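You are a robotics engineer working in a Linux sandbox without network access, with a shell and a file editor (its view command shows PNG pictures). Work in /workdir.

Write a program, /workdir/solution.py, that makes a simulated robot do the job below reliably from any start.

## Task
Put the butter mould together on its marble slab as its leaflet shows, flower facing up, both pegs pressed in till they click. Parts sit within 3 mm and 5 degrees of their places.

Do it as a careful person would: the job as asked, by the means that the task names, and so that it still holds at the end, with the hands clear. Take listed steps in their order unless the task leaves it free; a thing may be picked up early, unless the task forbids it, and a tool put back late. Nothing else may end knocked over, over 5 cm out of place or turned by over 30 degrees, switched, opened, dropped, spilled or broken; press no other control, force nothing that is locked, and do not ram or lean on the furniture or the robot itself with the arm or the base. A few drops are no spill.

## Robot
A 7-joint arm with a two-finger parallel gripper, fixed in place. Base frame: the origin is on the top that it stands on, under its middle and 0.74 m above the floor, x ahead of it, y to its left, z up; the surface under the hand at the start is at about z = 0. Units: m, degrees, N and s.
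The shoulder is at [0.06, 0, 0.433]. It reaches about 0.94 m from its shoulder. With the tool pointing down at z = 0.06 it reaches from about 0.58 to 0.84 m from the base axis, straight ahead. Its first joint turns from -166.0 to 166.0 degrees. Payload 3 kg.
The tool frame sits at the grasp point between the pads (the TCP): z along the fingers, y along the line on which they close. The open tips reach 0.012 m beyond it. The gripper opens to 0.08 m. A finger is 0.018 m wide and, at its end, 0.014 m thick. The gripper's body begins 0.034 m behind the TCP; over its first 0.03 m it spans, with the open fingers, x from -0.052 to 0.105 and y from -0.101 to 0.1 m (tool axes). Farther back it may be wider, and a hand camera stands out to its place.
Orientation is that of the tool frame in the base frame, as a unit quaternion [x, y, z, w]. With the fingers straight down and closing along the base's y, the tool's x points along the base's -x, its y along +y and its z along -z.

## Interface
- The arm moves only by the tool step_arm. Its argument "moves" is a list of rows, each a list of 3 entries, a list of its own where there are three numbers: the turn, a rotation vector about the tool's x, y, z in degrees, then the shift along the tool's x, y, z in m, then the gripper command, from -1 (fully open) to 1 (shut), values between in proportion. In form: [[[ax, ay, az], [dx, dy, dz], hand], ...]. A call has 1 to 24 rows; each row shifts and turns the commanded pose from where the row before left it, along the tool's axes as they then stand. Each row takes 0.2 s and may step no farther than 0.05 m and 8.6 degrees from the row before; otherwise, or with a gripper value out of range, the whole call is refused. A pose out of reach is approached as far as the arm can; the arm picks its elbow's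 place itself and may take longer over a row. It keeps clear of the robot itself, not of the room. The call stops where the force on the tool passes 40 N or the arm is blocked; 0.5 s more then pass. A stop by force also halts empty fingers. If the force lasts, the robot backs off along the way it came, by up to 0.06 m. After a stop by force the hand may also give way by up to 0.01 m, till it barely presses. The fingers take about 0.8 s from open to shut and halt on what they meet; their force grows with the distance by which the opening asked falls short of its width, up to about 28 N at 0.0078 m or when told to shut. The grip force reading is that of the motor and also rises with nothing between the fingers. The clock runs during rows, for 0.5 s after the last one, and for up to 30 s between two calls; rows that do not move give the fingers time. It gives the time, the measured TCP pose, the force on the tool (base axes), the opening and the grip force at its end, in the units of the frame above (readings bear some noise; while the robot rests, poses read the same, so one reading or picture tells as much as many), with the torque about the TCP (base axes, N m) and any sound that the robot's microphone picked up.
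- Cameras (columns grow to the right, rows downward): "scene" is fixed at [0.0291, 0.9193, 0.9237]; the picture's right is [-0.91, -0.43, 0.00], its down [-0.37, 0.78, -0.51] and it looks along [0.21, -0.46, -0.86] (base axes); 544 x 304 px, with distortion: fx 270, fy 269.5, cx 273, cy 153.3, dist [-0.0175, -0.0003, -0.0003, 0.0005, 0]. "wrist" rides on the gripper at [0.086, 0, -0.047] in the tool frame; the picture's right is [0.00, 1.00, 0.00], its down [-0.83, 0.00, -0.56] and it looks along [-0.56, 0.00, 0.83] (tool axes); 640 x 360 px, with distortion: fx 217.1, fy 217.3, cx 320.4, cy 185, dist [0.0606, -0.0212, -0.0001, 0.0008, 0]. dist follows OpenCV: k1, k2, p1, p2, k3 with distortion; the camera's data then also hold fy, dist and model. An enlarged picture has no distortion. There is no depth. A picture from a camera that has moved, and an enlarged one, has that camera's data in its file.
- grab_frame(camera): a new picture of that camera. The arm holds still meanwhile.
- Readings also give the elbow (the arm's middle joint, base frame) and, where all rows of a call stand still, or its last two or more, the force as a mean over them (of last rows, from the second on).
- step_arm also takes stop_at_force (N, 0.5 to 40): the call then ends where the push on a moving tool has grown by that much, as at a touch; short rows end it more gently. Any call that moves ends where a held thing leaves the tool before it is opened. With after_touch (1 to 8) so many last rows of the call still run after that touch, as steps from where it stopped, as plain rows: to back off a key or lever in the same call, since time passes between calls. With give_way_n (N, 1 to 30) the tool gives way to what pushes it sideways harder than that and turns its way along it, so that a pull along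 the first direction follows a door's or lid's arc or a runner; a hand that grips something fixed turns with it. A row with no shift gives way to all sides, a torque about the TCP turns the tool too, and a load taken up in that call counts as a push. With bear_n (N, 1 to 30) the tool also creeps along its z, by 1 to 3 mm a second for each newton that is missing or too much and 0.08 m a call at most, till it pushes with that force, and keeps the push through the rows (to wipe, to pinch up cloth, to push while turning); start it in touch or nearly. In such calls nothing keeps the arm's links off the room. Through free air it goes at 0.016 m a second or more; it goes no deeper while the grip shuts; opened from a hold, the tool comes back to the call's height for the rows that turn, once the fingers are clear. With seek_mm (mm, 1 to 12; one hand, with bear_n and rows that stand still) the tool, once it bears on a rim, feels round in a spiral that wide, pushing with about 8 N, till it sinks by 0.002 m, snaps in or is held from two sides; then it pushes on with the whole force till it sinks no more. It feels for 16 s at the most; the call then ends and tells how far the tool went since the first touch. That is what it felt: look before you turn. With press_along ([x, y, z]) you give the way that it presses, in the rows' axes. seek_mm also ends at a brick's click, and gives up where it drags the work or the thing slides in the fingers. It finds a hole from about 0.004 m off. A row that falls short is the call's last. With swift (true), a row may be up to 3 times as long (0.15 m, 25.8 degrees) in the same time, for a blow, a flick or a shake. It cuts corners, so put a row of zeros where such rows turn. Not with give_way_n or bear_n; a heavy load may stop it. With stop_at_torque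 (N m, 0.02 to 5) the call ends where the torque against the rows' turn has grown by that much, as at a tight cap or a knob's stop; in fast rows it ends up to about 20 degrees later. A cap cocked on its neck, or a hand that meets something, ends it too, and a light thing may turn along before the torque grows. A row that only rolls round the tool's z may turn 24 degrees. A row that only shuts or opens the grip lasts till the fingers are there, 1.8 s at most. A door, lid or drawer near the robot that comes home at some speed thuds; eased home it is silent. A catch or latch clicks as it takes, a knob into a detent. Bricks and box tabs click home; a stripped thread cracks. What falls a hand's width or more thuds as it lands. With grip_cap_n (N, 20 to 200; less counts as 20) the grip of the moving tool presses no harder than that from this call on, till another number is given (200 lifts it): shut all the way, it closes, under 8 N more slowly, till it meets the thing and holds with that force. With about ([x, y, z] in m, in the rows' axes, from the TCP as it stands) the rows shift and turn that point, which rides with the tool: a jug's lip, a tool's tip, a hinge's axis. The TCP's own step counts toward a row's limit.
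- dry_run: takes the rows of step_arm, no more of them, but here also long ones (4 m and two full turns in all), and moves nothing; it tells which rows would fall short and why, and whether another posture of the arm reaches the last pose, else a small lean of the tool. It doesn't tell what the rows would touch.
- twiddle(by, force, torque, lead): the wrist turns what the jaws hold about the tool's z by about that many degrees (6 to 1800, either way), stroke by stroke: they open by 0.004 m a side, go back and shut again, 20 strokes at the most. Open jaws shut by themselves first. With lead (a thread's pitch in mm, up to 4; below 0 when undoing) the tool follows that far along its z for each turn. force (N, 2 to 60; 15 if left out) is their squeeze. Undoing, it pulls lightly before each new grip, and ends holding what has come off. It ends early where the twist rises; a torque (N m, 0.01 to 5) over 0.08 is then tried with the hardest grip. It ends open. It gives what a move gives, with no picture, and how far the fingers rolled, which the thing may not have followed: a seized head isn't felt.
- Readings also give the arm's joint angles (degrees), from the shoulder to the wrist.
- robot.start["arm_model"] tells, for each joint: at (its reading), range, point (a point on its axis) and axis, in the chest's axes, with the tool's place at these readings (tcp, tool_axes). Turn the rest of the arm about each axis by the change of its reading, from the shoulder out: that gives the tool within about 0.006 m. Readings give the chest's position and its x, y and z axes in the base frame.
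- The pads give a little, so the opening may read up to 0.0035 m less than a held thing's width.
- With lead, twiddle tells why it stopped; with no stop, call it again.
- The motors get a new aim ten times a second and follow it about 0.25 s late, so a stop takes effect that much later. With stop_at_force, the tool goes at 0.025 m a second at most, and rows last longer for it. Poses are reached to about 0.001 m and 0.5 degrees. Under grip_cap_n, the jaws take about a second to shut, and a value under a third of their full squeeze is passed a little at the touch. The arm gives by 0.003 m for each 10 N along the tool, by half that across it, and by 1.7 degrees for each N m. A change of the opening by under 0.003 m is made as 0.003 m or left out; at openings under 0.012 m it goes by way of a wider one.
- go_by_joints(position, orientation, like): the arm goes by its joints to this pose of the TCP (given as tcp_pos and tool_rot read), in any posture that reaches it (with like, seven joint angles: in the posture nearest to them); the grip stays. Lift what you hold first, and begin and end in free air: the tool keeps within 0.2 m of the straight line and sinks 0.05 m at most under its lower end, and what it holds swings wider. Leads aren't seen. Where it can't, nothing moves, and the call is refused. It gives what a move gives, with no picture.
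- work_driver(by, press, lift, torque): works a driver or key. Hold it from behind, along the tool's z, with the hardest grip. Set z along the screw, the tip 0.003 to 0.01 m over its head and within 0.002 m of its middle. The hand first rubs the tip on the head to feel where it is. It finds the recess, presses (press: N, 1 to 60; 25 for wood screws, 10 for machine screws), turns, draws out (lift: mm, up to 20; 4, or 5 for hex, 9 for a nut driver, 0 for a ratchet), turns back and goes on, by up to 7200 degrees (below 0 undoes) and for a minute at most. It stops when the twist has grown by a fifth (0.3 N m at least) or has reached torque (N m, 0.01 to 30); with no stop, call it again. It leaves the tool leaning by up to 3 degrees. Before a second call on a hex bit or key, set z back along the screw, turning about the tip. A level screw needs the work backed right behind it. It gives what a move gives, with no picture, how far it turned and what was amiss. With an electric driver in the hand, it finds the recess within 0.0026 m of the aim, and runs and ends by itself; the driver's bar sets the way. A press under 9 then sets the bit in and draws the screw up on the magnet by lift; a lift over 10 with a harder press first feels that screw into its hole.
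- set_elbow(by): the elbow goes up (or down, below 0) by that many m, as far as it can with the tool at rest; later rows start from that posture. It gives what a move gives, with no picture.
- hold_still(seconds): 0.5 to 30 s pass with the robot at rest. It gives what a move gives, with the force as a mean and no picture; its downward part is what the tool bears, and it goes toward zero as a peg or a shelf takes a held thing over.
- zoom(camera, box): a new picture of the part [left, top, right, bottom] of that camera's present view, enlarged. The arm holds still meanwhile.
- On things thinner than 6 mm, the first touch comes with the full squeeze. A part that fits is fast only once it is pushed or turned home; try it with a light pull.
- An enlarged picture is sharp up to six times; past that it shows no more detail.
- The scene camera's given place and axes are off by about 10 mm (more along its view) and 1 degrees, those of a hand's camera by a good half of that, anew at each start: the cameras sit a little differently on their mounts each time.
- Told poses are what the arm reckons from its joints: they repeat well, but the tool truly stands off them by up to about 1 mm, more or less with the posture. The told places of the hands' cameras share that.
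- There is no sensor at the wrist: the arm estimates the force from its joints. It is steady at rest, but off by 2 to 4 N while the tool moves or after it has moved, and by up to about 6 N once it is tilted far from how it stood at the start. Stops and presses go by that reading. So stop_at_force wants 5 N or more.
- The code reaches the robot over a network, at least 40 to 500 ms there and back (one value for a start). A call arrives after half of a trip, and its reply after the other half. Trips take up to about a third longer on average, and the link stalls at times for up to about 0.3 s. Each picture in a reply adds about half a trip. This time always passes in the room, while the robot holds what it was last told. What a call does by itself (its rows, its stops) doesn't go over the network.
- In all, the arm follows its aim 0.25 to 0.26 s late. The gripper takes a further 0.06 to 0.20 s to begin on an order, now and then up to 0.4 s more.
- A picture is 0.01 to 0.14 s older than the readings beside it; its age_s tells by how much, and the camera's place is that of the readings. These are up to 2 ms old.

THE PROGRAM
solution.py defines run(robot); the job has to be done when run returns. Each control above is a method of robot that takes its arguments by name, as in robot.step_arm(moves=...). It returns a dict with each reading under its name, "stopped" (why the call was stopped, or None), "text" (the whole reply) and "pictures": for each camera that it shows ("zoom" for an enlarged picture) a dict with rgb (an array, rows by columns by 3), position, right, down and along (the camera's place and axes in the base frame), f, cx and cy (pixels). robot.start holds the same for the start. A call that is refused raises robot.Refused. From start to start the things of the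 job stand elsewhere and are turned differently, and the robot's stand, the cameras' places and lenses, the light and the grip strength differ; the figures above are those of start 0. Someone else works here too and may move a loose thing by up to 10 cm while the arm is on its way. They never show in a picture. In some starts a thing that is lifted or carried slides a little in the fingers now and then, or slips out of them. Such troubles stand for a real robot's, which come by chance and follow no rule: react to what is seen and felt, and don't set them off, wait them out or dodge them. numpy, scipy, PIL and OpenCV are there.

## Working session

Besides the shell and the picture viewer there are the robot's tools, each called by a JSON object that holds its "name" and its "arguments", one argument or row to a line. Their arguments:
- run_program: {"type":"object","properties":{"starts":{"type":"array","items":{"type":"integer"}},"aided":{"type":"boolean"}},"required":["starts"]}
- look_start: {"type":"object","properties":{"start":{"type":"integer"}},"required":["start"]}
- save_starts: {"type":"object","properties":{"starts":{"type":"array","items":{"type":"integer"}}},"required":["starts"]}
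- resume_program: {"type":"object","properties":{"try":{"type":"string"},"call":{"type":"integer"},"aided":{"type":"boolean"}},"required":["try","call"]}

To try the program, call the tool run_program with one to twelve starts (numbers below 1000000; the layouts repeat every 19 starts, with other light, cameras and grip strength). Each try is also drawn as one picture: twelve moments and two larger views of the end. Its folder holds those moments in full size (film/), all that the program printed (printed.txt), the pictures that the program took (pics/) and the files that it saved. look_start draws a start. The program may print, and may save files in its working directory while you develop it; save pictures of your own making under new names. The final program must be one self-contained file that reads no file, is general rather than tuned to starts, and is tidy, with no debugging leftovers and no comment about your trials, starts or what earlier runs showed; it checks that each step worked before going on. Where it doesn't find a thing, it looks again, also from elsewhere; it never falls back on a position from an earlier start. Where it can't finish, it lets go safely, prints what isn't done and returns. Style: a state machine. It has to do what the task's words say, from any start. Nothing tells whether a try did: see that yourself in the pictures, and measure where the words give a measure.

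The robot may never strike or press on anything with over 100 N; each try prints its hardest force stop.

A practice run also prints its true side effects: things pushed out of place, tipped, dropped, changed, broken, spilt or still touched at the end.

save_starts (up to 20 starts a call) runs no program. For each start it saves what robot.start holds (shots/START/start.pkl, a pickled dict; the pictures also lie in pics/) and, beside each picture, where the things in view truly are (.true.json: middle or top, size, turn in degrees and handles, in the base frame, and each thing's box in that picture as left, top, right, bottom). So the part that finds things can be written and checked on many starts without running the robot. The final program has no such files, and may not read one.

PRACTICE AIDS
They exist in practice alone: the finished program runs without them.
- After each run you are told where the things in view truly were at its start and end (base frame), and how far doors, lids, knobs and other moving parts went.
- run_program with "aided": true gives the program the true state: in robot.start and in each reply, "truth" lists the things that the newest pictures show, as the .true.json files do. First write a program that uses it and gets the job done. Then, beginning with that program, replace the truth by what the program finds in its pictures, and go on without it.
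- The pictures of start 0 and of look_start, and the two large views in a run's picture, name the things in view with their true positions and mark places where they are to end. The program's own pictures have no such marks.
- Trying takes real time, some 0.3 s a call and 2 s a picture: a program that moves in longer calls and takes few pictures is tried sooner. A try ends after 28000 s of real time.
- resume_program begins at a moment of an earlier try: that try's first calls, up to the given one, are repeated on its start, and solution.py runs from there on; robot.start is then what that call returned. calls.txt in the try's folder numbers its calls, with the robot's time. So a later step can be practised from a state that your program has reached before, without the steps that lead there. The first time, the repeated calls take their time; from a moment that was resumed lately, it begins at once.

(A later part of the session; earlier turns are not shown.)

```bash
cd /workdir; ls; wc -l src/*.py; cat src/d_vision_find.py
```

```text
bak
data
dev
mk.sh
mont.py
pics
runs
shots
show_true.py
solution.py
src
start0
   253 src/a_base.py
   275 src/b_shapes.py
   114 src/c_arm.py
   315 src/d_vision.py
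   188 src/d_vision_find.py
   110 src/e_route.py
   240 src/f_scene.py
   206 src/g_plan.py
   487 src/h_job.py
  2188 total


# ---------------------------------------------------------------------------- finding of things

class Hull:
    """A grid of the cells of space that have a given colour in all pictures that show them."""

    def __init__(self, views, colour, low, high, cell):
        self.low, self.cell = np.array(low, float), cell
        self.points = np.stack(np.meshgrid(*(np.arange(a, b, cell) for a, b in zip(low, high)), indexing='ij'), -1)
        agreeing, self.seeing = np.zeros((2,) + self.points.shape[:3], np.float32)
        for view in views:
            pixels = np.array([view.project(layer) for layer in self.points], np.float32)
            fits, trust = view.colour(colour)
            weight = sampled(trust, pixels) * view.shows(pixels, 0)
            agreeing += weight * sampled(cv2.dilate(fits, np.ones((3, 3))), pixels)
            self.seeing += weight
        self.share = agreeing / (self.seeing + 1e-3)
        self.filled = ramp(self.share, .55, .95) * ramp(self.seeing, .5, 1.5)

    def holds(self, thing):
        """The share of a thing that lies in filled cells."""
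        cells = np.round((carry(thing.pose, thing.shape.core) - self.low) / self.cell).astype(int)
        return self.filled[tuple(np.clip(cells, 0, np.array(self.filled.shape) - 1).T)].mean()

    def remove(self, thing, margin=3.):
        near = np.linalg.norm(self.points - thing.centre, axis=-1) < np.linalg.norm(thing.shape.size) + margin
        near &= self.filled > 0
        self.filled[near] *= thing.shape.depth(carry(inverse(thing.pose), self.points[near])) > margin

    def lumps(self, spot):
        """The filled cells, in groups that hang together, those nearest to a spot first."""
        count, labels = cv2.connectedComponents((self.filled.max(2) > .5).astype(np.uint8))
        lumps = [self.points[(labels == label)[..., None] & (self.filled > .5)] for label in range(1, count)]
        return sorted((cells for cells in lumps if len(cells) > 25), key=lambda cells: np.linalg.norm(cells - spot, axis=1).min())

    def guesses(self, shape, count):
        """The likeliest poses of a shape that stands upright; a part is taken to stand on a tray."""
        margin, foot = int(np.linalg.norm(shape.size) * .8 / self.cell) + 5, 6 * bool(shape.pinches)
        filled = np.pad(self.filled, margin)
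        strides = np.array(filled.strides) // filled.itemsize
        layer = int(np.clip((foot + shape.centre[2] - self.low[2]) / self.cell, 0, self.filled.shape[2] - 1))
        cells = np.argwhere(cv2.dilate(self.filled[..., layer], np.ones((3, 3))) > .5)
        index = (np.column_stack([cells, np.zeros(len(cells), int)]) + margin) @ strides
        heights = shape.rind[:, 2] + foot
        rind = shape.rind[(heights > 0) & (heights < self.points[..., 2].max() + self.cell)][:140]
        scores, poses = [], []
        for yaw in range(0, 360 if shape is LEAFLET else 1 if shape.round else 180, 6):
            pose = spin(yaw * Z) @ shift(*foot * Z - shape.centre * (1, 1, 0))
            steps = (np.round((carry(pose, points) - self.low * Z) / self.cell).astype(int) for points in (shape.core, rind))
            inside, outside = (filled.ravel()[index[:, None] + step @ strides].mean(1) for step in steps)
            score = inside ** 2 - .7 * outside
            for i in np.argsort(-score)[:60]:
                scores.append(score[i])
                poses.append(shift(*self.low[:2] + self.cell * cells[i]) @ pose)
        scores, poses, chosen = np.array(scores), np.array(poses), []
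        while len(chosen) < count and scores.max(initial=0) > .1:
            chosen.append(poses[scores.argmax()])
            distance, angle = misfit(shape, poses, chosen[-1])
            scores[(distance < 2 * rough_doubt(shape)[0]) & (angle < 13)] = 0
        return [pose @ spin(turn * Z) for pose in chosen for turn in ((0, 180) if len(shape.symmetries) == 1 else (0,))]


def tumbled(shape, cells, views, votes, count):
    """The poses, turned anyhow, in which a shape best covers the stray wood round some cells in the pictures."""
    random = np.random.default_rng(0)
    appeal = np.exp(sum(sampled(wood, view.project(cells)) for view, wood in zip(views, votes)) * 2.)
    middles, turned = random.choice(cells, 2000, p=appeal / appeal.sum()), Rotation.random(2000, random)
    for spread in (12, 8, 5, 3, 2, 1):
        poses = twisted(np.hstack([middles - turned.apply(shape.centre), turned.as_rotvec(degrees=True)]))
        points = carry(poses, shape.skin)
        scores = -ramp(points[..., 2], 0, -6).sum(1)
        for view, wood in zip(views, votes):
            facing = turned.apply(unit(view.camera[:3, 3] - middles), inverse=True) @ shape.outwards.T
            pixels = view.project(points)
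            scores += (np.maximum(facing, 0) * sampled(wood, pixels) * view.shows(pixels)).sum(1)
        best = []
        while len(best) < (3 * spread + count):
            best.append(scores.argmax())
            distance, angle = misfit(shape, poses, poses[best[-1]])
            scores[(distance < 12) & (angle < 20)] -= 1e3
        parents = np.repeat(best, 40)
        noise = random.normal(0, spread, (len(parents), 6)) * (np.arange(len(parents)) % 40 > 0)[:, None]
        middles, turned = middles[parents] + noise[:, :3] / 2, Rotation.from_rotvec(noise[:, 3:], degrees=True) * turned[parents]
    return list(poses[best[:count]])


def rough_doubt(shape):
    """The doubt about the pose of a thing that has only been guessed."""
    return np.array([*[5 + shape.size.max() / 25] * 2, *((3, 2.5, 2.5) if shape.pinches else (1, .2, .2)), 5])


def misfit(shape, poses, other):
    """How far poses of a shape are from another, as a distance and an angle, allowing for its symmetry."""
    steps = inverse(other) @ poses
    distance = np.linalg.norm(steps[..., :3, :3] @ shape.centre + steps[..., :3, 3] - shape.centre, axis=-1)
    cosine = (np.einsum('...ij,kji->...k', steps[..., :3, :3], shape.symmetries[:, :3, :3]).max(-1) - 1) / 2
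    return distance, np.degrees(np.arccos(np.clip(steps[..., 2, 2] if shape.round else cosine, -1, 1)))


def showing(views, thing, count=4):
    """The pictures that show a part best; for a big thing, all of them."""
    if not thing.shape.pinches:
        return views
    points = carry(thing.pose, thing.shape.core)
    worth = np.array([view.shows(view.project(points)).mean() ** 2 * view.sharpness(thing.centre) for view in views])
    return [views[i] for i in np.argsort(-worth)[:count] if worth[i] >= .25 * worth.max()]


def examine(thing, views, others, doubt, fitter=locate):
    """A thing at the pose that fits the pictures best, and that fit."""
    fit = fitter([thing], showing(views, thing), others, shift(*thing.centre), doubt)
    return Thing(thing.shape, fit.motion @ thing.pose, fit.support), fit


def settled(thing, views, others):
    """The best fit among the ways in which a thing may fill the same box: as found, level or, given several sides, askew."""
    shape, middle = thing.shape, shift(z=thing.shape.size[2] / 2)
    flips = [middle @ spin(turn) @ inverse(middle) for turn in (180 * X, 180 * Y, 180 * Z, 90 * Y)]
    poses = [thing.pose] + [thing.pose @ flip for flip in flips if misfit(shape, flip, np.eye(4))[1] > 45
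                            and np.allclose(np.abs(flip[:3, :3]) @ shape.size, shape.size, atol=8)]
    ups = np.concatenate([shape.symmetries[:, :3, :3] @ stance[2, :3] for stance in shape.stances])
    for pose in list(poses):
        up = min(ups @ pose[:3, :3].T, key=slant)
        if 1 < slant(up) < 15:
            poses.append(shift(*thing.centre) @ spin(swing(up, Z)) @ shift(*-thing.centre) @ pose)
    fits = [examine(Thing(shape, pose), views, others, rough_doubt(shape), refine) for pose in poses]
    best, fit = max(fits, key=lambda found: found[1].evidence + 6 * found[0].pose[2, 2])
    if len(views) > 1:
        askew, other = examine(best, views, others, np.array([3, 3, 4, 12, 12, 3.]))
        if other.evidence > max(fit.evidence + 12, fit.evidence * 1.1):
            return askew
    return best


def leaned(peg, view):
    """A held peg, leaned between the pads so that its tip lies where the shaft's colour ends in a picture."""
    scale, (top, tip) = view.sharpness(peg.pose[:3, 3]), view.project(carry(peg.pose, [55 * Z, 0 * Z]))
    along = unit(tip - top)
    steps = np.arange(0, np.linalg.norm(tip - top) + 25 * scale, .25)
    colours = sampled(view.image, top + steps[:, None, None] * along + grid((-scale, 0, scale)) * along[::-1] * (-1, 1)).mean(1)
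    light = np.log(colours + 12)
    change = light[20:] - light[:-20]
    brighter = change.mean(1)
    strength = np.linalg.norm(change - brighter[:, None], axis=1) + .12 * np.abs(brighter)
    first = np.argmax((strength[:-2] > min(.12, .6 * strength.max())) & (strength[:-2] >= strength[2:]))
    leans = view.tool @ twisted(np.arange(-20, 20, .05)[:, None] * np.eye(6)[4]) @ inverse(view.tool) @ peg.pose
    ends = ((view.project(carry(leans, PEG.corners[PEG.corners[:, 2] < 2])) - top) @ along).max(1)
    return Thing(PEG, leans[np.abs(ends - steps[first + 11]).argmin()])


def overlap(thing, others):
    """The share of a thing that lies within others, apart from the stands."""
    core = carry(thing.pose, thing.shape.core)
    return sum((other.shape.depth(carry(inverse(other.pose), core)) < -1.5).mean()
               for other in others if other.shape not in (RAILS, HOLDER))


def stray_share(thing, views, votes):
    """The share of a thing that the pictures show as stray wood."""
    places = [view.project(carry(thing.pose, thing.shape.core)) for view in views]
    return sum((np.maximum(sampled(wood, pixels), 0) * view.shows(pixels)).mean()
               for view, wood, pixels in zip(views, votes, places)) / len(views)


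def recognise(wanted, hull, views, known, guesses, least, votes=()):
    """Things of the wanted shapes that a hull holds and that edges of their own in the pictures bear out so well.

    Few edges do only for a thing that also accounts for stray wood.
    """
    wanted, found, views = list(wanted), [], [view.beyond(known) for view in views]
    while wanted:
        missing = len(wanted)
        fits = [examine(Thing(shape, pose), views, known + found, rough_doubt(shape))
                for shape in dict.fromkeys(wanted) for pose in guesses(shape)]
        for thing, _ in sorted(fits, key=lambda pair: -pair[1].evidence):
            share, others = .6 if thing.shape.pinches else .3, known + found
            if thing.shape in wanted and thing.support > least and hull.holds(thing) > share and overlap(thing, others) < .2:
                _, fit = examine(thing, views, others, np.ones(6), refine)
                if fit.support > least and fit.evidence + 40 * stray_share(thing, views, votes) > 30:
                    wanted.remove(thing.shape)
                    found.append(thing)
                    hull.remove(thing)
                    views = [view.beyond([thing]) for view in views]
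                    votes = [wood * view.clear_of(thing.boxes) for view, wood in zip(views, votes)]
        if len(wanted) == missing:
            break
    return found
```

```bash
cd /workdir; cat src/f_scene.py; cat dev/w12.py
```

```text
# ---------------------------------------------------------------------------------------- scene

FENCE = Boxes.around([block((40, 400), 1500, (0, 1200))])
STANDS = {PEG: HOLDER, LONG_BOARD: RAILS, SHORT_BOARD: RAILS}


def overview(views, colour, cell, height):
    """The hull of a colour over all that the arm can reach."""
    return Hull(views, colour, (-300, -950, 4), (1000, 950, height), cell)


class Scene:
    """What is known about the table and the things on it. The places of the mould are in the slab's frame."""

    def __init__(self):
        self.places = [Thing(shape, seat) for shape, seats in STEPS for seat in seats]
        self.slab, self.filled, self.unpressed, self.loose, self.fixtures, self.fences = None, [], [], [], [], []
        self.unknown = Boxes.around([block(1200, 1200, (0, 280))])
        self.ground = self.table = self.bare = None

    @property
    def empty(self):
        return [place for place in self.places if place not in self.filled]

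    @property
    def missing(self):
        """The shapes of the parts that have not been found."""
        shapes = [place.shape for place in self.empty]
        for part in self.loose:
            with suppress(ValueError):
                shapes.remove(part.shape)
        return shapes

    def in_place(self, place):
        return Thing(place.shape, self.slab.pose @ place.pose)

    @property
    def next_places(self):
        """The empty places of the present step of the leaflet."""
        return [place for place in self.empty if place.shape is self.empty[0].shape]

    def on_slab(self, part):
        return Boxes.around([block(100, 42, (24, 200))]).clearance(self.slab.pose[None], part.boxes)[0] < 0

    @property
    def litter(self):
        return list(filter(self.on_slab, self.loose))

    def covers(self, part):
        """The loose parts that are in the way as a part is lifted."""
        way = np.array([shift(z=rise) @ part.pose for rise in (10, 20, 35)])
        return [other for other in self.loose if other is not part and part.shape.boxes.clearance(way, other.boxes).min() < -3]

    def neighbours(self, part):
        """The loose parts that may hinder the hand at a part, the nearest first; pegs are the last to be moved."""
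        far = {other: np.linalg.norm(other.centre - part.centre) for other in self.loose if other is not part}
        return sorted((other for other in far if far[other] < 200), key=lambda other: far[other] + 100 * other.shape.round)

    def uncovered(self, parts):
        """Those parts that lie free, or else those that have to go first to free them."""
        for _ in STEPS:
            free = [part for part in parts if not self.covers(part)]
            if free or not parts:
                return free
            parts = self.covers(parts[0])
        return parts

    def rests_on(self, upper, lower):
        """Whether the part of one place keeps that of another from being taken out."""
        later = self.places.index(upper) > self.places.index(lower) and upper.shape is not lower.shape
        return later and (lower.shape not in (YOKE, PEG) or apart(upper.pose, lower.pose)[0] < 60)

    def locked(self, place):
        """Whether a peg that has clicked holds the part of a place fast."""
        return any(other.shape is PEG and other not in self.unpressed and (other is place or self.rests_on(other, place))
                   for other in self.filled)

    def vacate(self, place):
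        """Takes a place as empty, and all that rests on its part as loose."""
        upper = [other for other in self.filled if self.rests_on(other, place)]
        self.loose += map(self.in_place, upper)
        self.filled, self.unpressed = ([other for other in places if other not in (place, *upper)]
                                       for places in (self.filled, self.unpressed))

    def mould(self, without=None):
        return [self.slab, *(self.in_place(place) for place in self.filled if place is not without)] if self.slab else []

    def around(self, *without):
        """The things that are not part of the mould."""
        return [thing for thing in self.fixtures + self.loose if thing not in without]

    def things(self, *without):
        return self.mould() + self.around(*without)

    def obstacles(self, *without):
        return sum((thing.boxes for thing in self.things(*without)), FIXED + self.unknown)

    def count(self, shape):
        return sum(thing.shape is shape for thing in self.fixtures)

    def find_slab(self, views):
        """Finds the slab with what is on it in wide pictures, each taken alone, as the camera's mount may not be known yet."""
        guesses = overview(views, 'white', 8, 60).guesses(SLAB, 5)
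        fits = []
        for pose in (guess @ half for guess in guesses for half in SLAB.symmetries[:1 + bool(self.filled)]):
            mould = [Thing(SLAB, pose), *(Thing(place.shape, pose @ place.pose) for place in self.filled)]
            fits += [(pose, locate(mould, [view], [], shift(*mould[0].centre), np.array([12, 12, 7, .6, .6, 5])))
                     for view in views if view.shows(view.project(mould[0].centre), 30)]
        fits = [(pose, fit) for pose, fit in fits if fit.support > .55]
        if not fits:
            raise SlabLost('the slab was not found')
        pose, fit = max(fits, key=lambda pair: pair[1].evidence)
        self.slab = Thing(SLAB, fit.motion @ pose)

    def find_fixtures(self, views):
        for shape, number, cell, height in ((LEAFLET, 1, 16, 320), (TRAY, 2, 6, 9)):
            if self.count(shape) < number:
                hull = overview(views, shape.colour, cell, height)
                for thing in self.fixtures:
                    hull.remove(thing)
                wanted = [shape] * (number - self.count(shape))
                self.fixtures += recognise(wanted, hull, views, self.things(), partial(hull.guesses, count=4 + 2 * number), .5)

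    def map_table(self, views):
        """Finds the table's top, the bare part of it, and what stands on it besides the known things.

        What is beyond its far edges is not known, so they get fences.
        """
        green, blue = (overview(views, colour, 10, 5) for colour in ('green', 'blue'))
        self.ground, self.bare = green.points[:, :, 0], green.filled[..., 0] > .7
        _, patches, sizes, _ = cv2.connectedComponentsWithStats(cv2.morphologyEx(self.bare.astype(np.uint8), cv2.MORPH_OPEN, np.ones((5, 5))))
        areas = sizes[:, cv2.CC_STAT_AREA] * (np.arange(len(sizes)) > 0)
        points = np.concatenate([self.ground[areas[patches] > areas.max() / 10],
                                 *(carry(thing.pose, thing.shape.corners) for thing in self.things())])
        middle, size, yaw = cv2.minAreaRect(points[:, :2].astype(np.float32))
        self.table = shift(*middle) @ spin(yaw * Z), np.array(size) / 2
        edges = [self.table[0] @ spin(90 * side * Z) @ shift(size[side % 2] / 2) for side in range(4)]
        self.fences = [FENCE.moved(edge) for edge in edges if inverse(edge)[0, 3] < -350]
        odd = self.on_table(self.ground, 0) & ((green.share + blue.share < .3) & (green.seeing > 1))[..., 0]
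        odd = cv2.morphologyEx(odd.astype(np.uint8), cv2.MORPH_OPEN, np.ones((5, 5)))[::3, ::3] > 0
        height = 120 if self.count(LEAFLET) else 280
        cells = np.array([shift(x, y, height / 2) for x, y, _ in self.ground[::3, ::3][odd]]).reshape(-1, 4, 4)
        self.unknown = Boxes(cells, np.tile((20, 20, height / 2), (len(cells), 1)))
        self.explain()

    def room_at(self, points, *without):
        """How far places on the table are from the known things and the robot's stand."""
        known = sum((thing.boxes for thing in self.things(*without)), STAND)
        posts = np.array([shift(*point[:2]) for point in points]).reshape(-1, 4, 4)
        return Boxes.around([block(1, 1, (1, 120))]).clearance(posts, known, 160)

    def explain(self):
        """Drops those unknown obstacles that have turned out to be known things."""
        still = self.room_at(self.unknown.poses[:, :3, 3]) > 45
        self.unknown = Boxes(self.unknown.poses[still], self.unknown.halves[still])

    def on_table(self, points, inset):
        pose, half = self.table
        return (np.abs(carry(inverse(pose), points)[..., :2]) < half - inset).all(-1)

    def stray_wood(self, hull, margin):
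        """Leaves in a hull only what is over the open table and is none of the known things."""
        beside_stand = np.abs(hull.points - STAND.poses[0, :3, 3]) > STAND.halves[0] + margin
        hull.filled *= self.on_table(hull.points, 2 * margin) & beside_stand[..., :2].any(-1)
        for thing in self.things():
            if thing.shape.colour != 'blue':
                hull.remove(thing, margin if thing.shape is not LEAFLET else 15)
        return hull

    def wood_spots(self, views):
        """The places where the pictures show wood that is not accounted for: first those in the open and near the slab."""
        wood, spots = self.stray_wood(overview(views, 'wood', 10, 35), 12).filled.max(2), []
        open_table = KDTree(self.unknown.poses[:, :2, 3]).query(self.ground[..., :2])[0] > 45
        for region in (open_table, ~open_table):
            amount = cv2.GaussianBlur(wood * region, (0, 0), 6)
            peaks = self.ground[(amount == cv2.dilate(amount, np.ones((21, 21)))) & (amount > .006)]
            spots += sorted(peaks, key=lambda spot: np.linalg.norm(spot - self.slab.centre))
        return spots

    def note_stand(self, part):
        """Until the first part is placed, a board or peg that is upright on a tray shows where its stand is."""
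        stand = STANDS.get(part.shape)
        in_stand = stand and slant(part.pose[:3, 2]) < 5 and abs(part.pose[2, 3] - 8) < 3 and not self.filled
        if in_stand and all(apart(other.pose, part.pose)[0] > 20 for other in self.fixtures if other.shape is stand):
            self.fixtures.append(Thing(stand, part.pose.copy()))

    def stray_pixels(self, view, expected):
        """For each pixel, 1 for wood that is none of the known things or an expected part, -1 for no wood, 0 if in doubt.

        The marble takes on the colour of the wood beside it, so it counts for little, as do the unknown things.
        """
        wood, trust = view.colour('wood')
        known = sum((thing.boxes for thing in self.things() if thing.shape.pinches or thing.shape is LEAFLET), STAND)
        stray = view.clear_of(known) * self.on_table(view.ground, 0) * (.25 + .75 * view.clear_of(self.slab.boxes + self.unknown))
        stray = np.max([stray, *(1 - view.clear_of(part.boxes) for part in expected)], 0)
        return trust * (wood * stray + (wood - 1) * view.clear_of(STAND))

    def find_parts(self, views, spot, thorough):
        """Finds anew the parts round a spot. Where there are too many of a kind, those that fit best are kept."""
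        former = [part for part in self.loose if np.linalg.norm((part.centre - spot)[:2]) < 170]
        self.loose = [part for part in self.loose if part not in former]
        hull = self.stray_wood(Hull(views, 'wood', (*spot[:2] - 240, 2), (*spot[:2] + 240, 150), 4), 3)
        wanted, on_mould = [place.shape for place in self.empty], [part for part in former if self.on_slab(part)]

        def standing(shape):
            return [part.pose for part in former if part.shape is shape] + hull.guesses(shape, 4 + 2 * wanted.count(shape))

        def anyhow(shape):
            fallen = [Thing(shape, pose) for cells in hull.lumps(spot)[:3] for pose in tumbled(shape, cells, views, votes, 12)]
            fallen = [part for part in on_mould + fallen if part.shape is shape and stray_share(part, views, votes) > .2]
            return standing(shape) + [examine(part, views, self.things(), np.array([4, 4, 4, 7, 7, 7.]))[0].pose for part in fallen]

        for guesses, least in ((standing, .72), (anyhow, .6)) if thorough else ((standing, .6),):
            votes = [self.stray_pixels(view, on_mould) for view in views]
            found = recognise(wanted if guesses is standing else self.missing, hull, views, self.things(), guesses, least, votes)
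            for part in found:
                others = self.things() + [other for other in found if other is not part]
                part.pose = part.shape.squared(settled(part, views, others).pose)
                part.pose[2, 3] -= min(0, carry(part.pose, part.shape.corners)[:, 2].min())
                self.note_stand(part)
            parts = sorted(self.loose + found, key=lambda part: -part.support)
            self.loose = [part for shape in dict.fromkeys(wanted)
                          for part in [part for part in parts if part.shape is shape][:wanted.count(shape)]]
        self.explain()

    def free_spots(self, part):
        """A few bare places, well within reach, where a part may be put down."""
        points = self.ground[::2, ::2][self.bare[::2, ::2]] * (1, 1, 0)
        room = cv2.distanceTransform(self.bare.astype(np.uint8), cv2.DIST_L2, 5)[::2, ::2][self.bare[::2, ::2]] * 10
        room = np.minimum(room + 20, self.room_at(points, part))
        merit = (room - .5 * np.abs(np.linalg.norm((points - SHOULDER)[:, :2], axis=1) - 480)
                 - .1 * np.linalg.norm(points - part.centre, axis=1))
        merit[room < 45 + part.shape.size.max() / 4] = -np.inf
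        spots = []
        while len(spots) < 3 and merit.max(initial=-np.inf) > -np.inf:
            spots.append(points[merit.argmax()])
            merit[np.linalg.norm(points - spots[-1], axis=1) < 130] = -np.inf
        return spots
from cases import *
import full
BARE=Shape('bare','wood',[block(31.5,5,(0,70))],reversible=True,pinches=SHORT_BOARD.pinches)
k=int(sys.argv[1]);Q=shift(z=35)@spin(90*Y)@shift(z=-35)
cs=searches(['024','025','026','028','034'])+searches(['034'],False)
for c in cs[k::2]:
    if c[0] in ('024_start5','024_start18') or (c[0]=='024_start13' and c[1]>80): continue
    s=state(c[0],c[2]).scene
    for t in s.loose+s.fixtures+s.places+[s.slab]: vars(t).setdefault('slack',False)
    old=[p.pose for p in state(c[0],c[1]).scene.loose]
    P=[p for p in s.loose if p.shape is SHORT_BOARD and not any(np.allclose(p.pose,o) for o in old)]
    if not P: continue
    r=load(*c)
    if not r: continue
    j,V,spot,T=r;out=[]
    for p in P:
        if error(p,T)[0]>15: continue
        F=[examine(Thing(BARE,q),V,s.things(p),np.array([3,3,3,2,2,2.])) for q in (p.pose,p.pose@Q)]
        out.append('[%s] '%('up' if abs(p.pose[2,2])>.9 else 'lie')+' '.join('%.0f/%.0f:%.2f %.0f'%(*error(Thing(SHORT_BOARD,f.pose),T),g.support,g.evidence) for f,g in F))
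    print(c[0][:3],c[0][9:],c[1],' || '.join(out),flush=True)
```

```bash
cd /workdir; cat src/b_shapes.py; cat dev/cases.py; cat dev/z9.py
```

```text
# ---------------------------------------------------------------------------------------- boxes

@dataclass
class Boxes:
    """Boxes in space, each with a pose and three half sizes."""
    poses: np.ndarray
    halves: np.ndarray

    @staticmethod
    def around(corner_sets):
        low = np.array([corners.min(0) for corners in corner_sets])
        high = np.array([corners.max(0) for corners in corner_sets])
        return Boxes(np.array([shift(*middle) for middle in (low + high) / 2]), (high - low) / 2)

    def __add__(self, other):
        return Boxes(np.concatenate([self.poses, other.poses]), np.concatenate([self.halves, other.halves]))

    def moved(self, pose):
        return Boxes(pose @ self.poses, self.halves)

    def planes(self):
        normals = np.concatenate([self.poses[:, :3, :3], -self.poses[:, :3, :3]], 2).transpose(0, 2, 1)
        depths = np.einsum('nkj,nj->nk', normals, self.poses[:, :3, 3]) + np.tile(self.halves, 2)
        return np.concatenate([normals, -depths[..., None]], 2)

    def clearance(self, carriers, others, limit=30.):
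        """For each pose that carries these boxes, the gap to the other boxes, told up to a limit."""
        poses = carriers[:, None] @ self.poses
        extent = (np.abs(poses[..., :3, :3]) * self.halves[:, None]).sum(-1)
        other_extent = (np.abs(others.poses[:, :3, :3]) * others.halves[:, None]).sum(-1)
        low, high = (poses[..., :3, 3] - extent).min((0, 1), initial=1e9), (poses[..., :3, 3] + extent).max((0, 1), initial=-1e9)
        about = (np.abs(others.poses[:, :3, 3] - (low + high) / 2) < (high - low) / 2 + other_extent + limit).all(1)
        others, other_extent = Boxes(others.poses[about], others.halves[about]), other_extent[about]
        near = np.ones(poses.shape[:2] + (len(others.poses),), bool)
        for axis in range(3):
            near &= (np.abs(poses[..., axis, 3, None] - others.poses[:, axis, 3])
                     < extent[..., axis, None] + other_extent[:, axis] + limit)
        carrier, own, other = np.nonzero(near)
        a, b = poses[carrier, own], others.poses[other]
        turn = a[:, :3, :3].transpose(0, 2, 1) @ b[:, :3, :3]
        offset = np.einsum('nji,nj->ni', a[:, :3, :3], b[:, :3, 3] - a[:, :3, 3])
        edges = turn.transpose(0, 2, 1)
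        axes = np.concatenate([np.broadcast_to(np.eye(3), edges.shape), edges]
                              + [unit(np.cross(axis, edges) + 1e-6) for axis in (X, Y, Z)], 1)
        gap = (np.abs(axes @ offset[..., None]) - np.abs(axes) @ self.halves[own, :, None]
               - np.abs(axes @ turn) @ others.halves[other, :, None])
        least = np.full(len(carriers), limit)
        np.minimum.at(least, carrier, gap[..., 0].max(1, initial=-np.inf))
        return least


def block(x, y, z, chamfer=0.):
    """The corners of a box with a chamfered top; x and y are half widths or spans."""
    x, y = (sorted(span) if np.ndim(span) else (-span, span) for span in (x, y))
    levels = (0, z[0]), (0, z[1] - chamfer), (chamfer, z[1])
    return np.array([(a, b, height) for inset, height in levels
                     for a in (x[0] + inset, x[1] - inset) for b in (y[0] + inset, y[1] - inset)], float)


def pillar(radius, z):
    """Boxes that together make an upright eight-sided prism."""
    plank = Boxes.around([block(radius, radius * math.tan(math.pi / 8), z)])
    return sum((plank.moved(spin(angle * Z)) for angle in (45, 90, 135)), plank)


def lathe(*profile, x=0., y=0.):
    """The corners of a round, convex body with this profile of (radius, height)."""
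    return np.array([radius * towards(angle) + (x, y, height)
                     for radius, height in profile for angle in range(9, 360, 18)])


def mirrored(*bodies, axis=X):
    return [corners * (1 - flip * axis) for corners in bodies for flip in (0, 2)]


# --------------------------------------------------------------------------------------- shapes

def spaced(points, count):
    """An even choice of at most so many points."""
    return points[np.random.default_rng(0).permutation(len(points))[:count]]


class Shape:
    """A kind of thing: convex bodies, the lines drawn on them, and how it may be taken and put.

    Gates are the heights over its place at which a part is about to pass something closely; drops are
    the heights at which it may be let go.
    """

    def __init__(self, name, colour, bodies, drawing=(), symmetry=2, reversible=False, pinches=(), gates=(), drops=(0.,)):
        self.name, self.colour, self.pinches, self.gates, self.drops = name, colour, pinches, gates, drops
        self.round = symmetry > 2
        self.corners = np.concatenate(bodies)
        ends = [np.eye(4), shift(z=self.corners[:, 2].max()) @ spin(180 * X)][:1 + reversible]
        self.symmetries = np.array([spin(360 / symmetry * i * Z) @ end for end in ends for i in range(symmetry)])
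        self.boxes = Boxes.around(bodies)
        hulls = [ConvexHull(corners) for corners in bodies]
        self.planes = [np.unique(hull.equations.round(6), axis=0) for hull in hulls]
        self.size = np.ptp(self.corners, axis=0)
        self.volume = sum(hull.volume for hull in hulls)
        self.sample_volume()
        self.sample_edges(hulls, drawing)

    def depth(self, points):
        """How far points are outside the shape; inside it is below 0."""
        return np.min([(points @ planes[:, :3].T + planes[:, 3]).max(-1) for planes in self.planes], 0)

    def sample_volume(self):
        rind = max(4., self.size.max() / 25)
        low, high = self.corners.min(0) - 2.5 * rind, self.corners.max(0) + 2.5 * rind
        points = np.random.default_rng(0).uniform(low, high, (12000, 3))
        depth = self.depth(points)
        self.centre = (self.symmetries @ np.append(points[depth < 0].mean(0), 1)).mean(0)[:3]
        self.core = points[depth < -1][:100]
        self.rind = points[(depth > rind) & (depth < 2.5 * rind)]
        self.skin = points[np.abs(depth + .7) < .7][:150]
        self.outwards = unit(np.transpose([self.depth(self.skin + .1 * axis) - self.depth(self.skin) for axis in (X, Y, Z)]))

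    def sample_edges(self, hulls, drawing):
        """Points along all edges. A sharp edge shows as a line, any other only as a silhouette."""
        lines = [(loop[i - 1], loop[i], Z, Z, (True, False, 0)) for loop in drawing for i in range(len(loop))]
        for hull in hulls:
            turned = len(hull.points) > 24
            for face, neighbours in enumerate(hull.neighbors):
                for other in neighbours[neighbours > face]:
                    normals = hull.equations[[face, other], :3]
                    fold = normals[0] @ normals[1]
                    if fold < .9999:
                        ends = hull.points[np.intersect1d(hull.simplices[face], hull.simplices[other])]
                        lines.append((*ends, *normals, (fold < .4 or not turned, True, turned)))
        start, end, first, second, kind = np.array(lines, float).transpose(1, 0, 2)
        self.pitch = max(.8, self.size.max() / 200)
        counts = np.maximum(1, np.linalg.norm(end - start, axis=1) / self.pitch).astype(int)
        line = np.repeat(np.arange(len(lines)), counts)
        share = np.concatenate([(np.arange(count) + .5) / count for count in counts])
        points = start[line] + share[:, None] * (end - start)[line]
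        along, first, second = unit(end - start)[line], first[line], second[line]
        sharp, folded, turned = kind[line].T > 0
        buried = sum(self.depth(points + .15 * (a * first + b * np.cross(along, first))) < 0
                     for a, b, _ in map(towards, np.arange(22.5, 360, 45)))
        keep = (buried < 8) & ~(sharp & folded & (np.abs(buried - 4) <= turned))
        self.points, self.along, self.sharp = points[keep], along[keep], sharp[keep]
        self.normals = np.stack([first, second], 1)[keep]
        self.rank = np.arange(keep.sum()) * .618034 % 1

    def squared(self, pose):
        """The same pose, but a round shape is rolled so that one of its pinches is level."""
        return pose @ spin(heading(pose[2, :2]) * Z) if self.round else pose

    @cached_property
    def stances(self):
        """The poses in which it rests on a level top at the origin and may be tipped by 3 degrees, the upright one first."""
        planes = np.unique(ConvexHull(self.corners).equations.round(5), axis=0)
        ups, poses = [], []
        for plane in planes[planes[:, 2].argsort()]:
            up = -plane[:3]
            pose = spin(swing(up, Z) if up[2] > -.999 else 180 * X)
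            pose[:3, 3] = -(pose[:3, :3] @ self.centre) * (1, 1, 0) - plane[3] * Z
            spread = carry(pose, self.centre)[2] * math.radians(3)
            under = carry(inverse(pose), [spread * towards(angle) for angle in range(0, 360, 90)])
            alike = [abs(up[2] - other[2]) < .02 if self.round else (self.symmetries[:, :3, :3] @ up @ other).max() > .98
                     for other in ups]
            if (under @ planes[:, :3].T + planes[:, 3]).max() < .02 and not any(alike):
                ups.append(up)
                poses.append(self.squared(pose))
        return poses


@dataclass
class Pinch:
    """A way of taking a part: the line on which the jaws close, the width there, the places for the TCP."""
    axis: np.ndarray
    width: float
    places: np.ndarray


def disc(radius, x, y, z):
    return lathe((radius, z), x=x, y=y)


def all_round(width, offsets, heights):
    return [Pinch(towards(angle), width, carry(spin(angle * Z), grid([0], both_ways(*offsets), heights)))
            for angle in range(0, 180, 30)]


def both_ways(*values):
    return sorted({sign * value for value in values for sign in (1, -1)})


SLAB = Shape(
    'slab', 'white',
    [block(110, 65, (0, 16)), block(54.4, 27.5, (16, 20)), *mirrored(block(110, (40.3, 65), (16, 24), 1), axis=Y),
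     *mirrored(block((100.4, 110), 40.3, (16, 24), 1), block((54.4, 100.4), 27.5, (16, 24), 1))],
    mirrored(disc(4.4, 82, 0, 24)))
PRINT = Shape(
    'flower print', 'wood', [block(54, 27, (0, 14))],
    [disc(4.2, 0, 0, 14), *(disc(3.85, *11.1 * towards(angle)[:2], 14) for angle in range(0, 360, 45)),
     *(disc(3.6, x, y, 14) for x in both_ways(24.4, 32.9, 41.4) for y in (-5.75, 5.75)),
     grid((-49.7, 49.7), (-22.7, 22.7), [14])[[0, 1, 3, 2]]],
    pinches=[Pinch(Y, 54, grid(both_ways(0, 15, 30, 40, 46), [0], (-5.5, -3, 7, 14, 17.5, 19.5))),
             Pinch(Z, 14, grid(both_ways(0, 20, 42), both_ways(0, 15), [7]))],
    gates=(12,), drops=(0, 2))
LONG_BOARD = Shape(
    'long board', 'wood',
    [block(54.6, 6, (0, 78), 1),
     *mirrored(block((54.6, 65.4), (-2, 6), (0, 78)), block((65.4, 100), 6, (0, 68)),
               block((65.4, 72.6), 6, (68, 78), 1), block((91.4, 100), 6, (68, 78), 1))],
    symmetry=1,
    pinches=[Pinch(Y, 12, np.concatenate([grid(both_ways(0, 15, 30, 42), [0], (12, 66)),
                                          grid(both_ways(86), [0], (12, 39, 58))])),
             Pinch(Z, 78, grid(both_ways(0, 20, 40, 62), both_ways(0, 8, 10, 12), [39]))],
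    gates=(25, 12))
SHORT_BOARD = Shape(
    'short board', 'wood', [block(31.5, 5, (0, 70), 1.2)], reversible=True,
    pinches=[Pinch(Y, 10, grid(both_ways(0, 10, 20), [0], (12, 35, 58, 64))),
             Pinch(X, 63, grid([0], both_ways(0, 9, 10.5, 12), (12, 35, 58))),
             Pinch(Z, 70, grid(both_ways(0, 20), both_ways(0, 9, 10.5, 12), [35]))],
    gates=(76,))
YOKE = Shape(
    'yoke', 'wood', [block(53.75, 9, (12, 28)), *mirrored(block((40.2, 53.75), 9, (0, 12)))],
    [disc(4.5, 0, 0, 28)],
    pinches=[Pinch(Y, 18, grid(both_ways(0, 15, 30, 44), [0], (-3, 7, 14, 22, 28, 31, 33))),
             Pinch(Z, 16, grid(both_ways(0, 24), both_ways(0, 5, 8, 13), [20])),
             Pinch(Z, 28, grid(both_ways(47), both_ways(0, 6, 10, 14), [14]))],
    gates=(28,), drops=(0, 3.5, 5.5))
PEG = Shape(
    'peg', 'wood',
    [lathe((2.5, 0), (4, 1.5), (4, 84)), lathe((9, 84), (9, 96)), lathe((9, 96), (10.5, 99), (10.5, 102.5), (8.5, 105))],
    symmetry=12,
    pinches=all_round(18, (0, 4.5, 8), [87]) + all_round(20.5, (0, 6, 10), [97]) + all_round(8, [6], [55]),
    gates=(90,), drops=(11, 14, 17))
PLUNGER = Shape(
    'plunger', 'wood',
    [block(54, 27, (0, 14)), lathe((12, 14), (9, 27)), lathe((9, 27), (9, 56)),
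     lathe((9, 56), (13, 65), (13, 89), (10, 92))],
    pinches=[*all_round(26, (0, 4.5, 8), (76, 80)), Pinch(Z, 14, grid(both_ways(35), both_ways(12, 22), [7]))],
    gates=(68,))
TRAY = Shape('tray', 'blue', [block(115, 95, (0, 8), 1)])
RAILS = Shape('rails', 'blue', mirrored(block(100, (7, 11), (0, 10)), axis=Y))
HOLDER = Shape('peg holder', 'blue', [lathe((8.5, 0), (8.5, 25))])
LEAFLET = Shape('leaflet', 'white', [np.concatenate([grid((-210, 210), (-96, 96), [0]), grid((-210, 210), [55], [264])])], symmetry=1)
LEAFLET.boxes = (Boxes.around([block(212, 4, (0, 305))]).moved(shift(y=-96) @ spin(-29.8 * X))
                 + Boxes.around([block(210, (0, 96), (0, 160))]))

# The steps of the leaflet: the parts of each step and their places on the slab.
STEPS = [
    (PRINT, [shift(0, 0, 20)]),
    (LONG_BOARD, [half @ shift(0, 33.9, 16) for half in SLAB.symmetries]),
    (SHORT_BOARD, [half @ shift(60, 0, 24) @ spin(90 * Z) for half in SLAB.symmetries]),
    (YOKE, [half @ shift(82, 0, 72) @ spin(90 * Z) for half in SLAB.symmetries]),
    (PEG, [half @ shift(82, 0, 16) for half in SLAB.symmetries]),
    (PLUNGER, [shift(0, 0, 34)]),
]


@dataclass(eq=False)
class Thing:
    shape: Shape
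    pose: np.ndarray
    support: float = 0.
    slack: bool = False

    @property
    def centre(self):
        return carry(self.pose, self.shape.centre)

    @property
    def boxes(self):
        return self.shape.boxes.moved(self.pose)

    @property
    def surroundings(self):
        return carry(self.pose, 1.2 * self.shape.corners - .2 * self.shape.centre)
from off import *
import re
def searches(batches,only_after_trouble=True):
    out=[]
    for d in sorted(sum((glob.glob('/workdir/runs/%s_*'%b) for b in batches),[])):
        name=d.split('/')[-1]
        if not os.path.exists(d+'/states.pkl') or not os.path.isdir(d.replace('/runs/','/data/')): continue
        trouble=False;L=[]
        for l in open(d+'/log.txt'):
            m=re.match(r'([A-Z_]+) #(\d+)',l)
            if m: L.append([m.group(1),int(m.group(2)),trouble])
            if '!!' in l: trouble=True
        for a,b in zip(L,L[1:]):
            if a[0]=='SEARCH' and b[1]>a[1] and a[2]==only_after_trouble: out.append((name,a[1],b[1]))
    return out
RUNS={}
def load(name,lo,hi):
    if name not in RUNS: RUNS.clear();RUNS[name]=Run(name)
    R=RUNS[name];j=state(name,lo);R.eye.mount,R.eye.cast=j.eye.mount,j.eye.cast
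    ns=[n for n in R.numbers('search',lo+1,hi) if R.pics[n]['call']=='zoom']
    if not ns: return None
    V=[R.view(n) for n in ns]
    for t in j.scene.loose+j.scene.fixtures+j.scene.places+[j.scene.slab]: vars(t).setdefault('slack',False)
    spot=(V[0].tool@CAMERA_IN_TOOL@shift(z=360))[:3,3]
    T={}
    C=[e for e in R.log if lo-3<=e['n']<=hi]
    for e in C[::-1]:
        t=e['reply'].get('truth') or [];t=t if isinstance(t,list) else t['things']
        if t: T=t;break
    return j,V,spot,[t for t in T if NAMES.get(t['name']) is not None and NAMES[t['name']].pinches]
def middle(t): return carry(t.pose,(t.shape.corners.max(0)+t.shape.corners.min(0))/2)
def error(thing,T):
    c=[t for t in T if NAMES[t['name']] is thing.shape]
    if not c: return 999,0
    t=min(c,key=lambda t:np.linalg.norm(np.array(t['centre'])*1e3-middle(thing)))
    a=slant(thing.pose[:3,2]);tt=t.get('tilt') or 0
    return np.linalg.norm(np.array(t['centre'])*1e3-middle(thing)),min(abs(a-tt),abs(180-a-tt) if thing.shape is SHORT_BOARD else 999)
if __name__=='__main__':
    for c in searches(['024','025','026','028']):
        r=load(*c)
        if r:
            j,V,spot,T=r
            near=[t for t in T if np.linalg.norm((np.array(t['centre'])*1e3-spot)[:2])<170 and (t.get('tilt') or 0)>5]
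            print(c,len(V),spot.round(),[(t['name'].split()[-2:],t['tilt'],round(t['centre'][2]*1e3)) for t in near])
from cases import *
import full
ACC=[]
_ss=full.stray_share
def ss(t,v,w):
    r=_ss(t,v,w);f=sys._getframe(1)
    if f.f_code.co_name=='recognise': ACC.append('%s:%.0f+%.2f%s'%(t.shape.name[:2],f.f_locals['fit'].evidence,r,'' if f.f_locals['fit'].evidence+40*r>30 else 'X')) if f.f_locals['fit'].evidence+40*r<48 else None
    return r
full.stray_share=ss
k=int(sys.argv[1]);mode=sys.argv[2]
cs=searches(['024','025','026','028']) if mode=='after' else searches(['028'],False) if mode=='first' else searches(mode.split(','))
for c in cs[k::2]:
    if c[0] in ('024_start5','024_start18') or (c[0]=='024_start13' and c[1]>80): continue
    r=load(*c)
    if not r: continue
    j,V,spot,T=r;s=j.scene
    near=[t for t in T if np.linalg.norm((np.array(t['centre'])*1e3-spot)[:2])<190 and min([error(s.in_place(p),[t])[0] for p in s.filled],default=99)>20]
    s.loose=[p for p in s.loose if error(p,T)[0]<30 or np.linalg.norm((p.centre-spot)[:2])>170 and not any(NAMES[t['name']] is p.shape and (t.get('tilt') or 0)>5 for t in near)]
    old=list(s.loose);t0=time.time()
    s.find_parts(V,spot,mode!='first')
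    new=[p for p in s.loose if p not in old]
    out=' '.join('%s %.0f/%.0f(%.2f)%s'%(p.shape.name[:5],*error(p,T),p.support,'' if error(p,T)[0]<4 and error(p,T)[1]<5 else '!!') for p in new)
    miss=[(t['name'][-9:],t.get('tilt'),round(t['centre'][2]*1e3)) for t in near if min([error(p,[t])[0] for p in s.loose],default=99)>15]
    print(c[0][:3],c[0][9:],c[1],'%.0fs'%(time.time()-t0),out,'MISSED %s'%miss if miss else '',*ACC,flush=True);ACC.clear()
```

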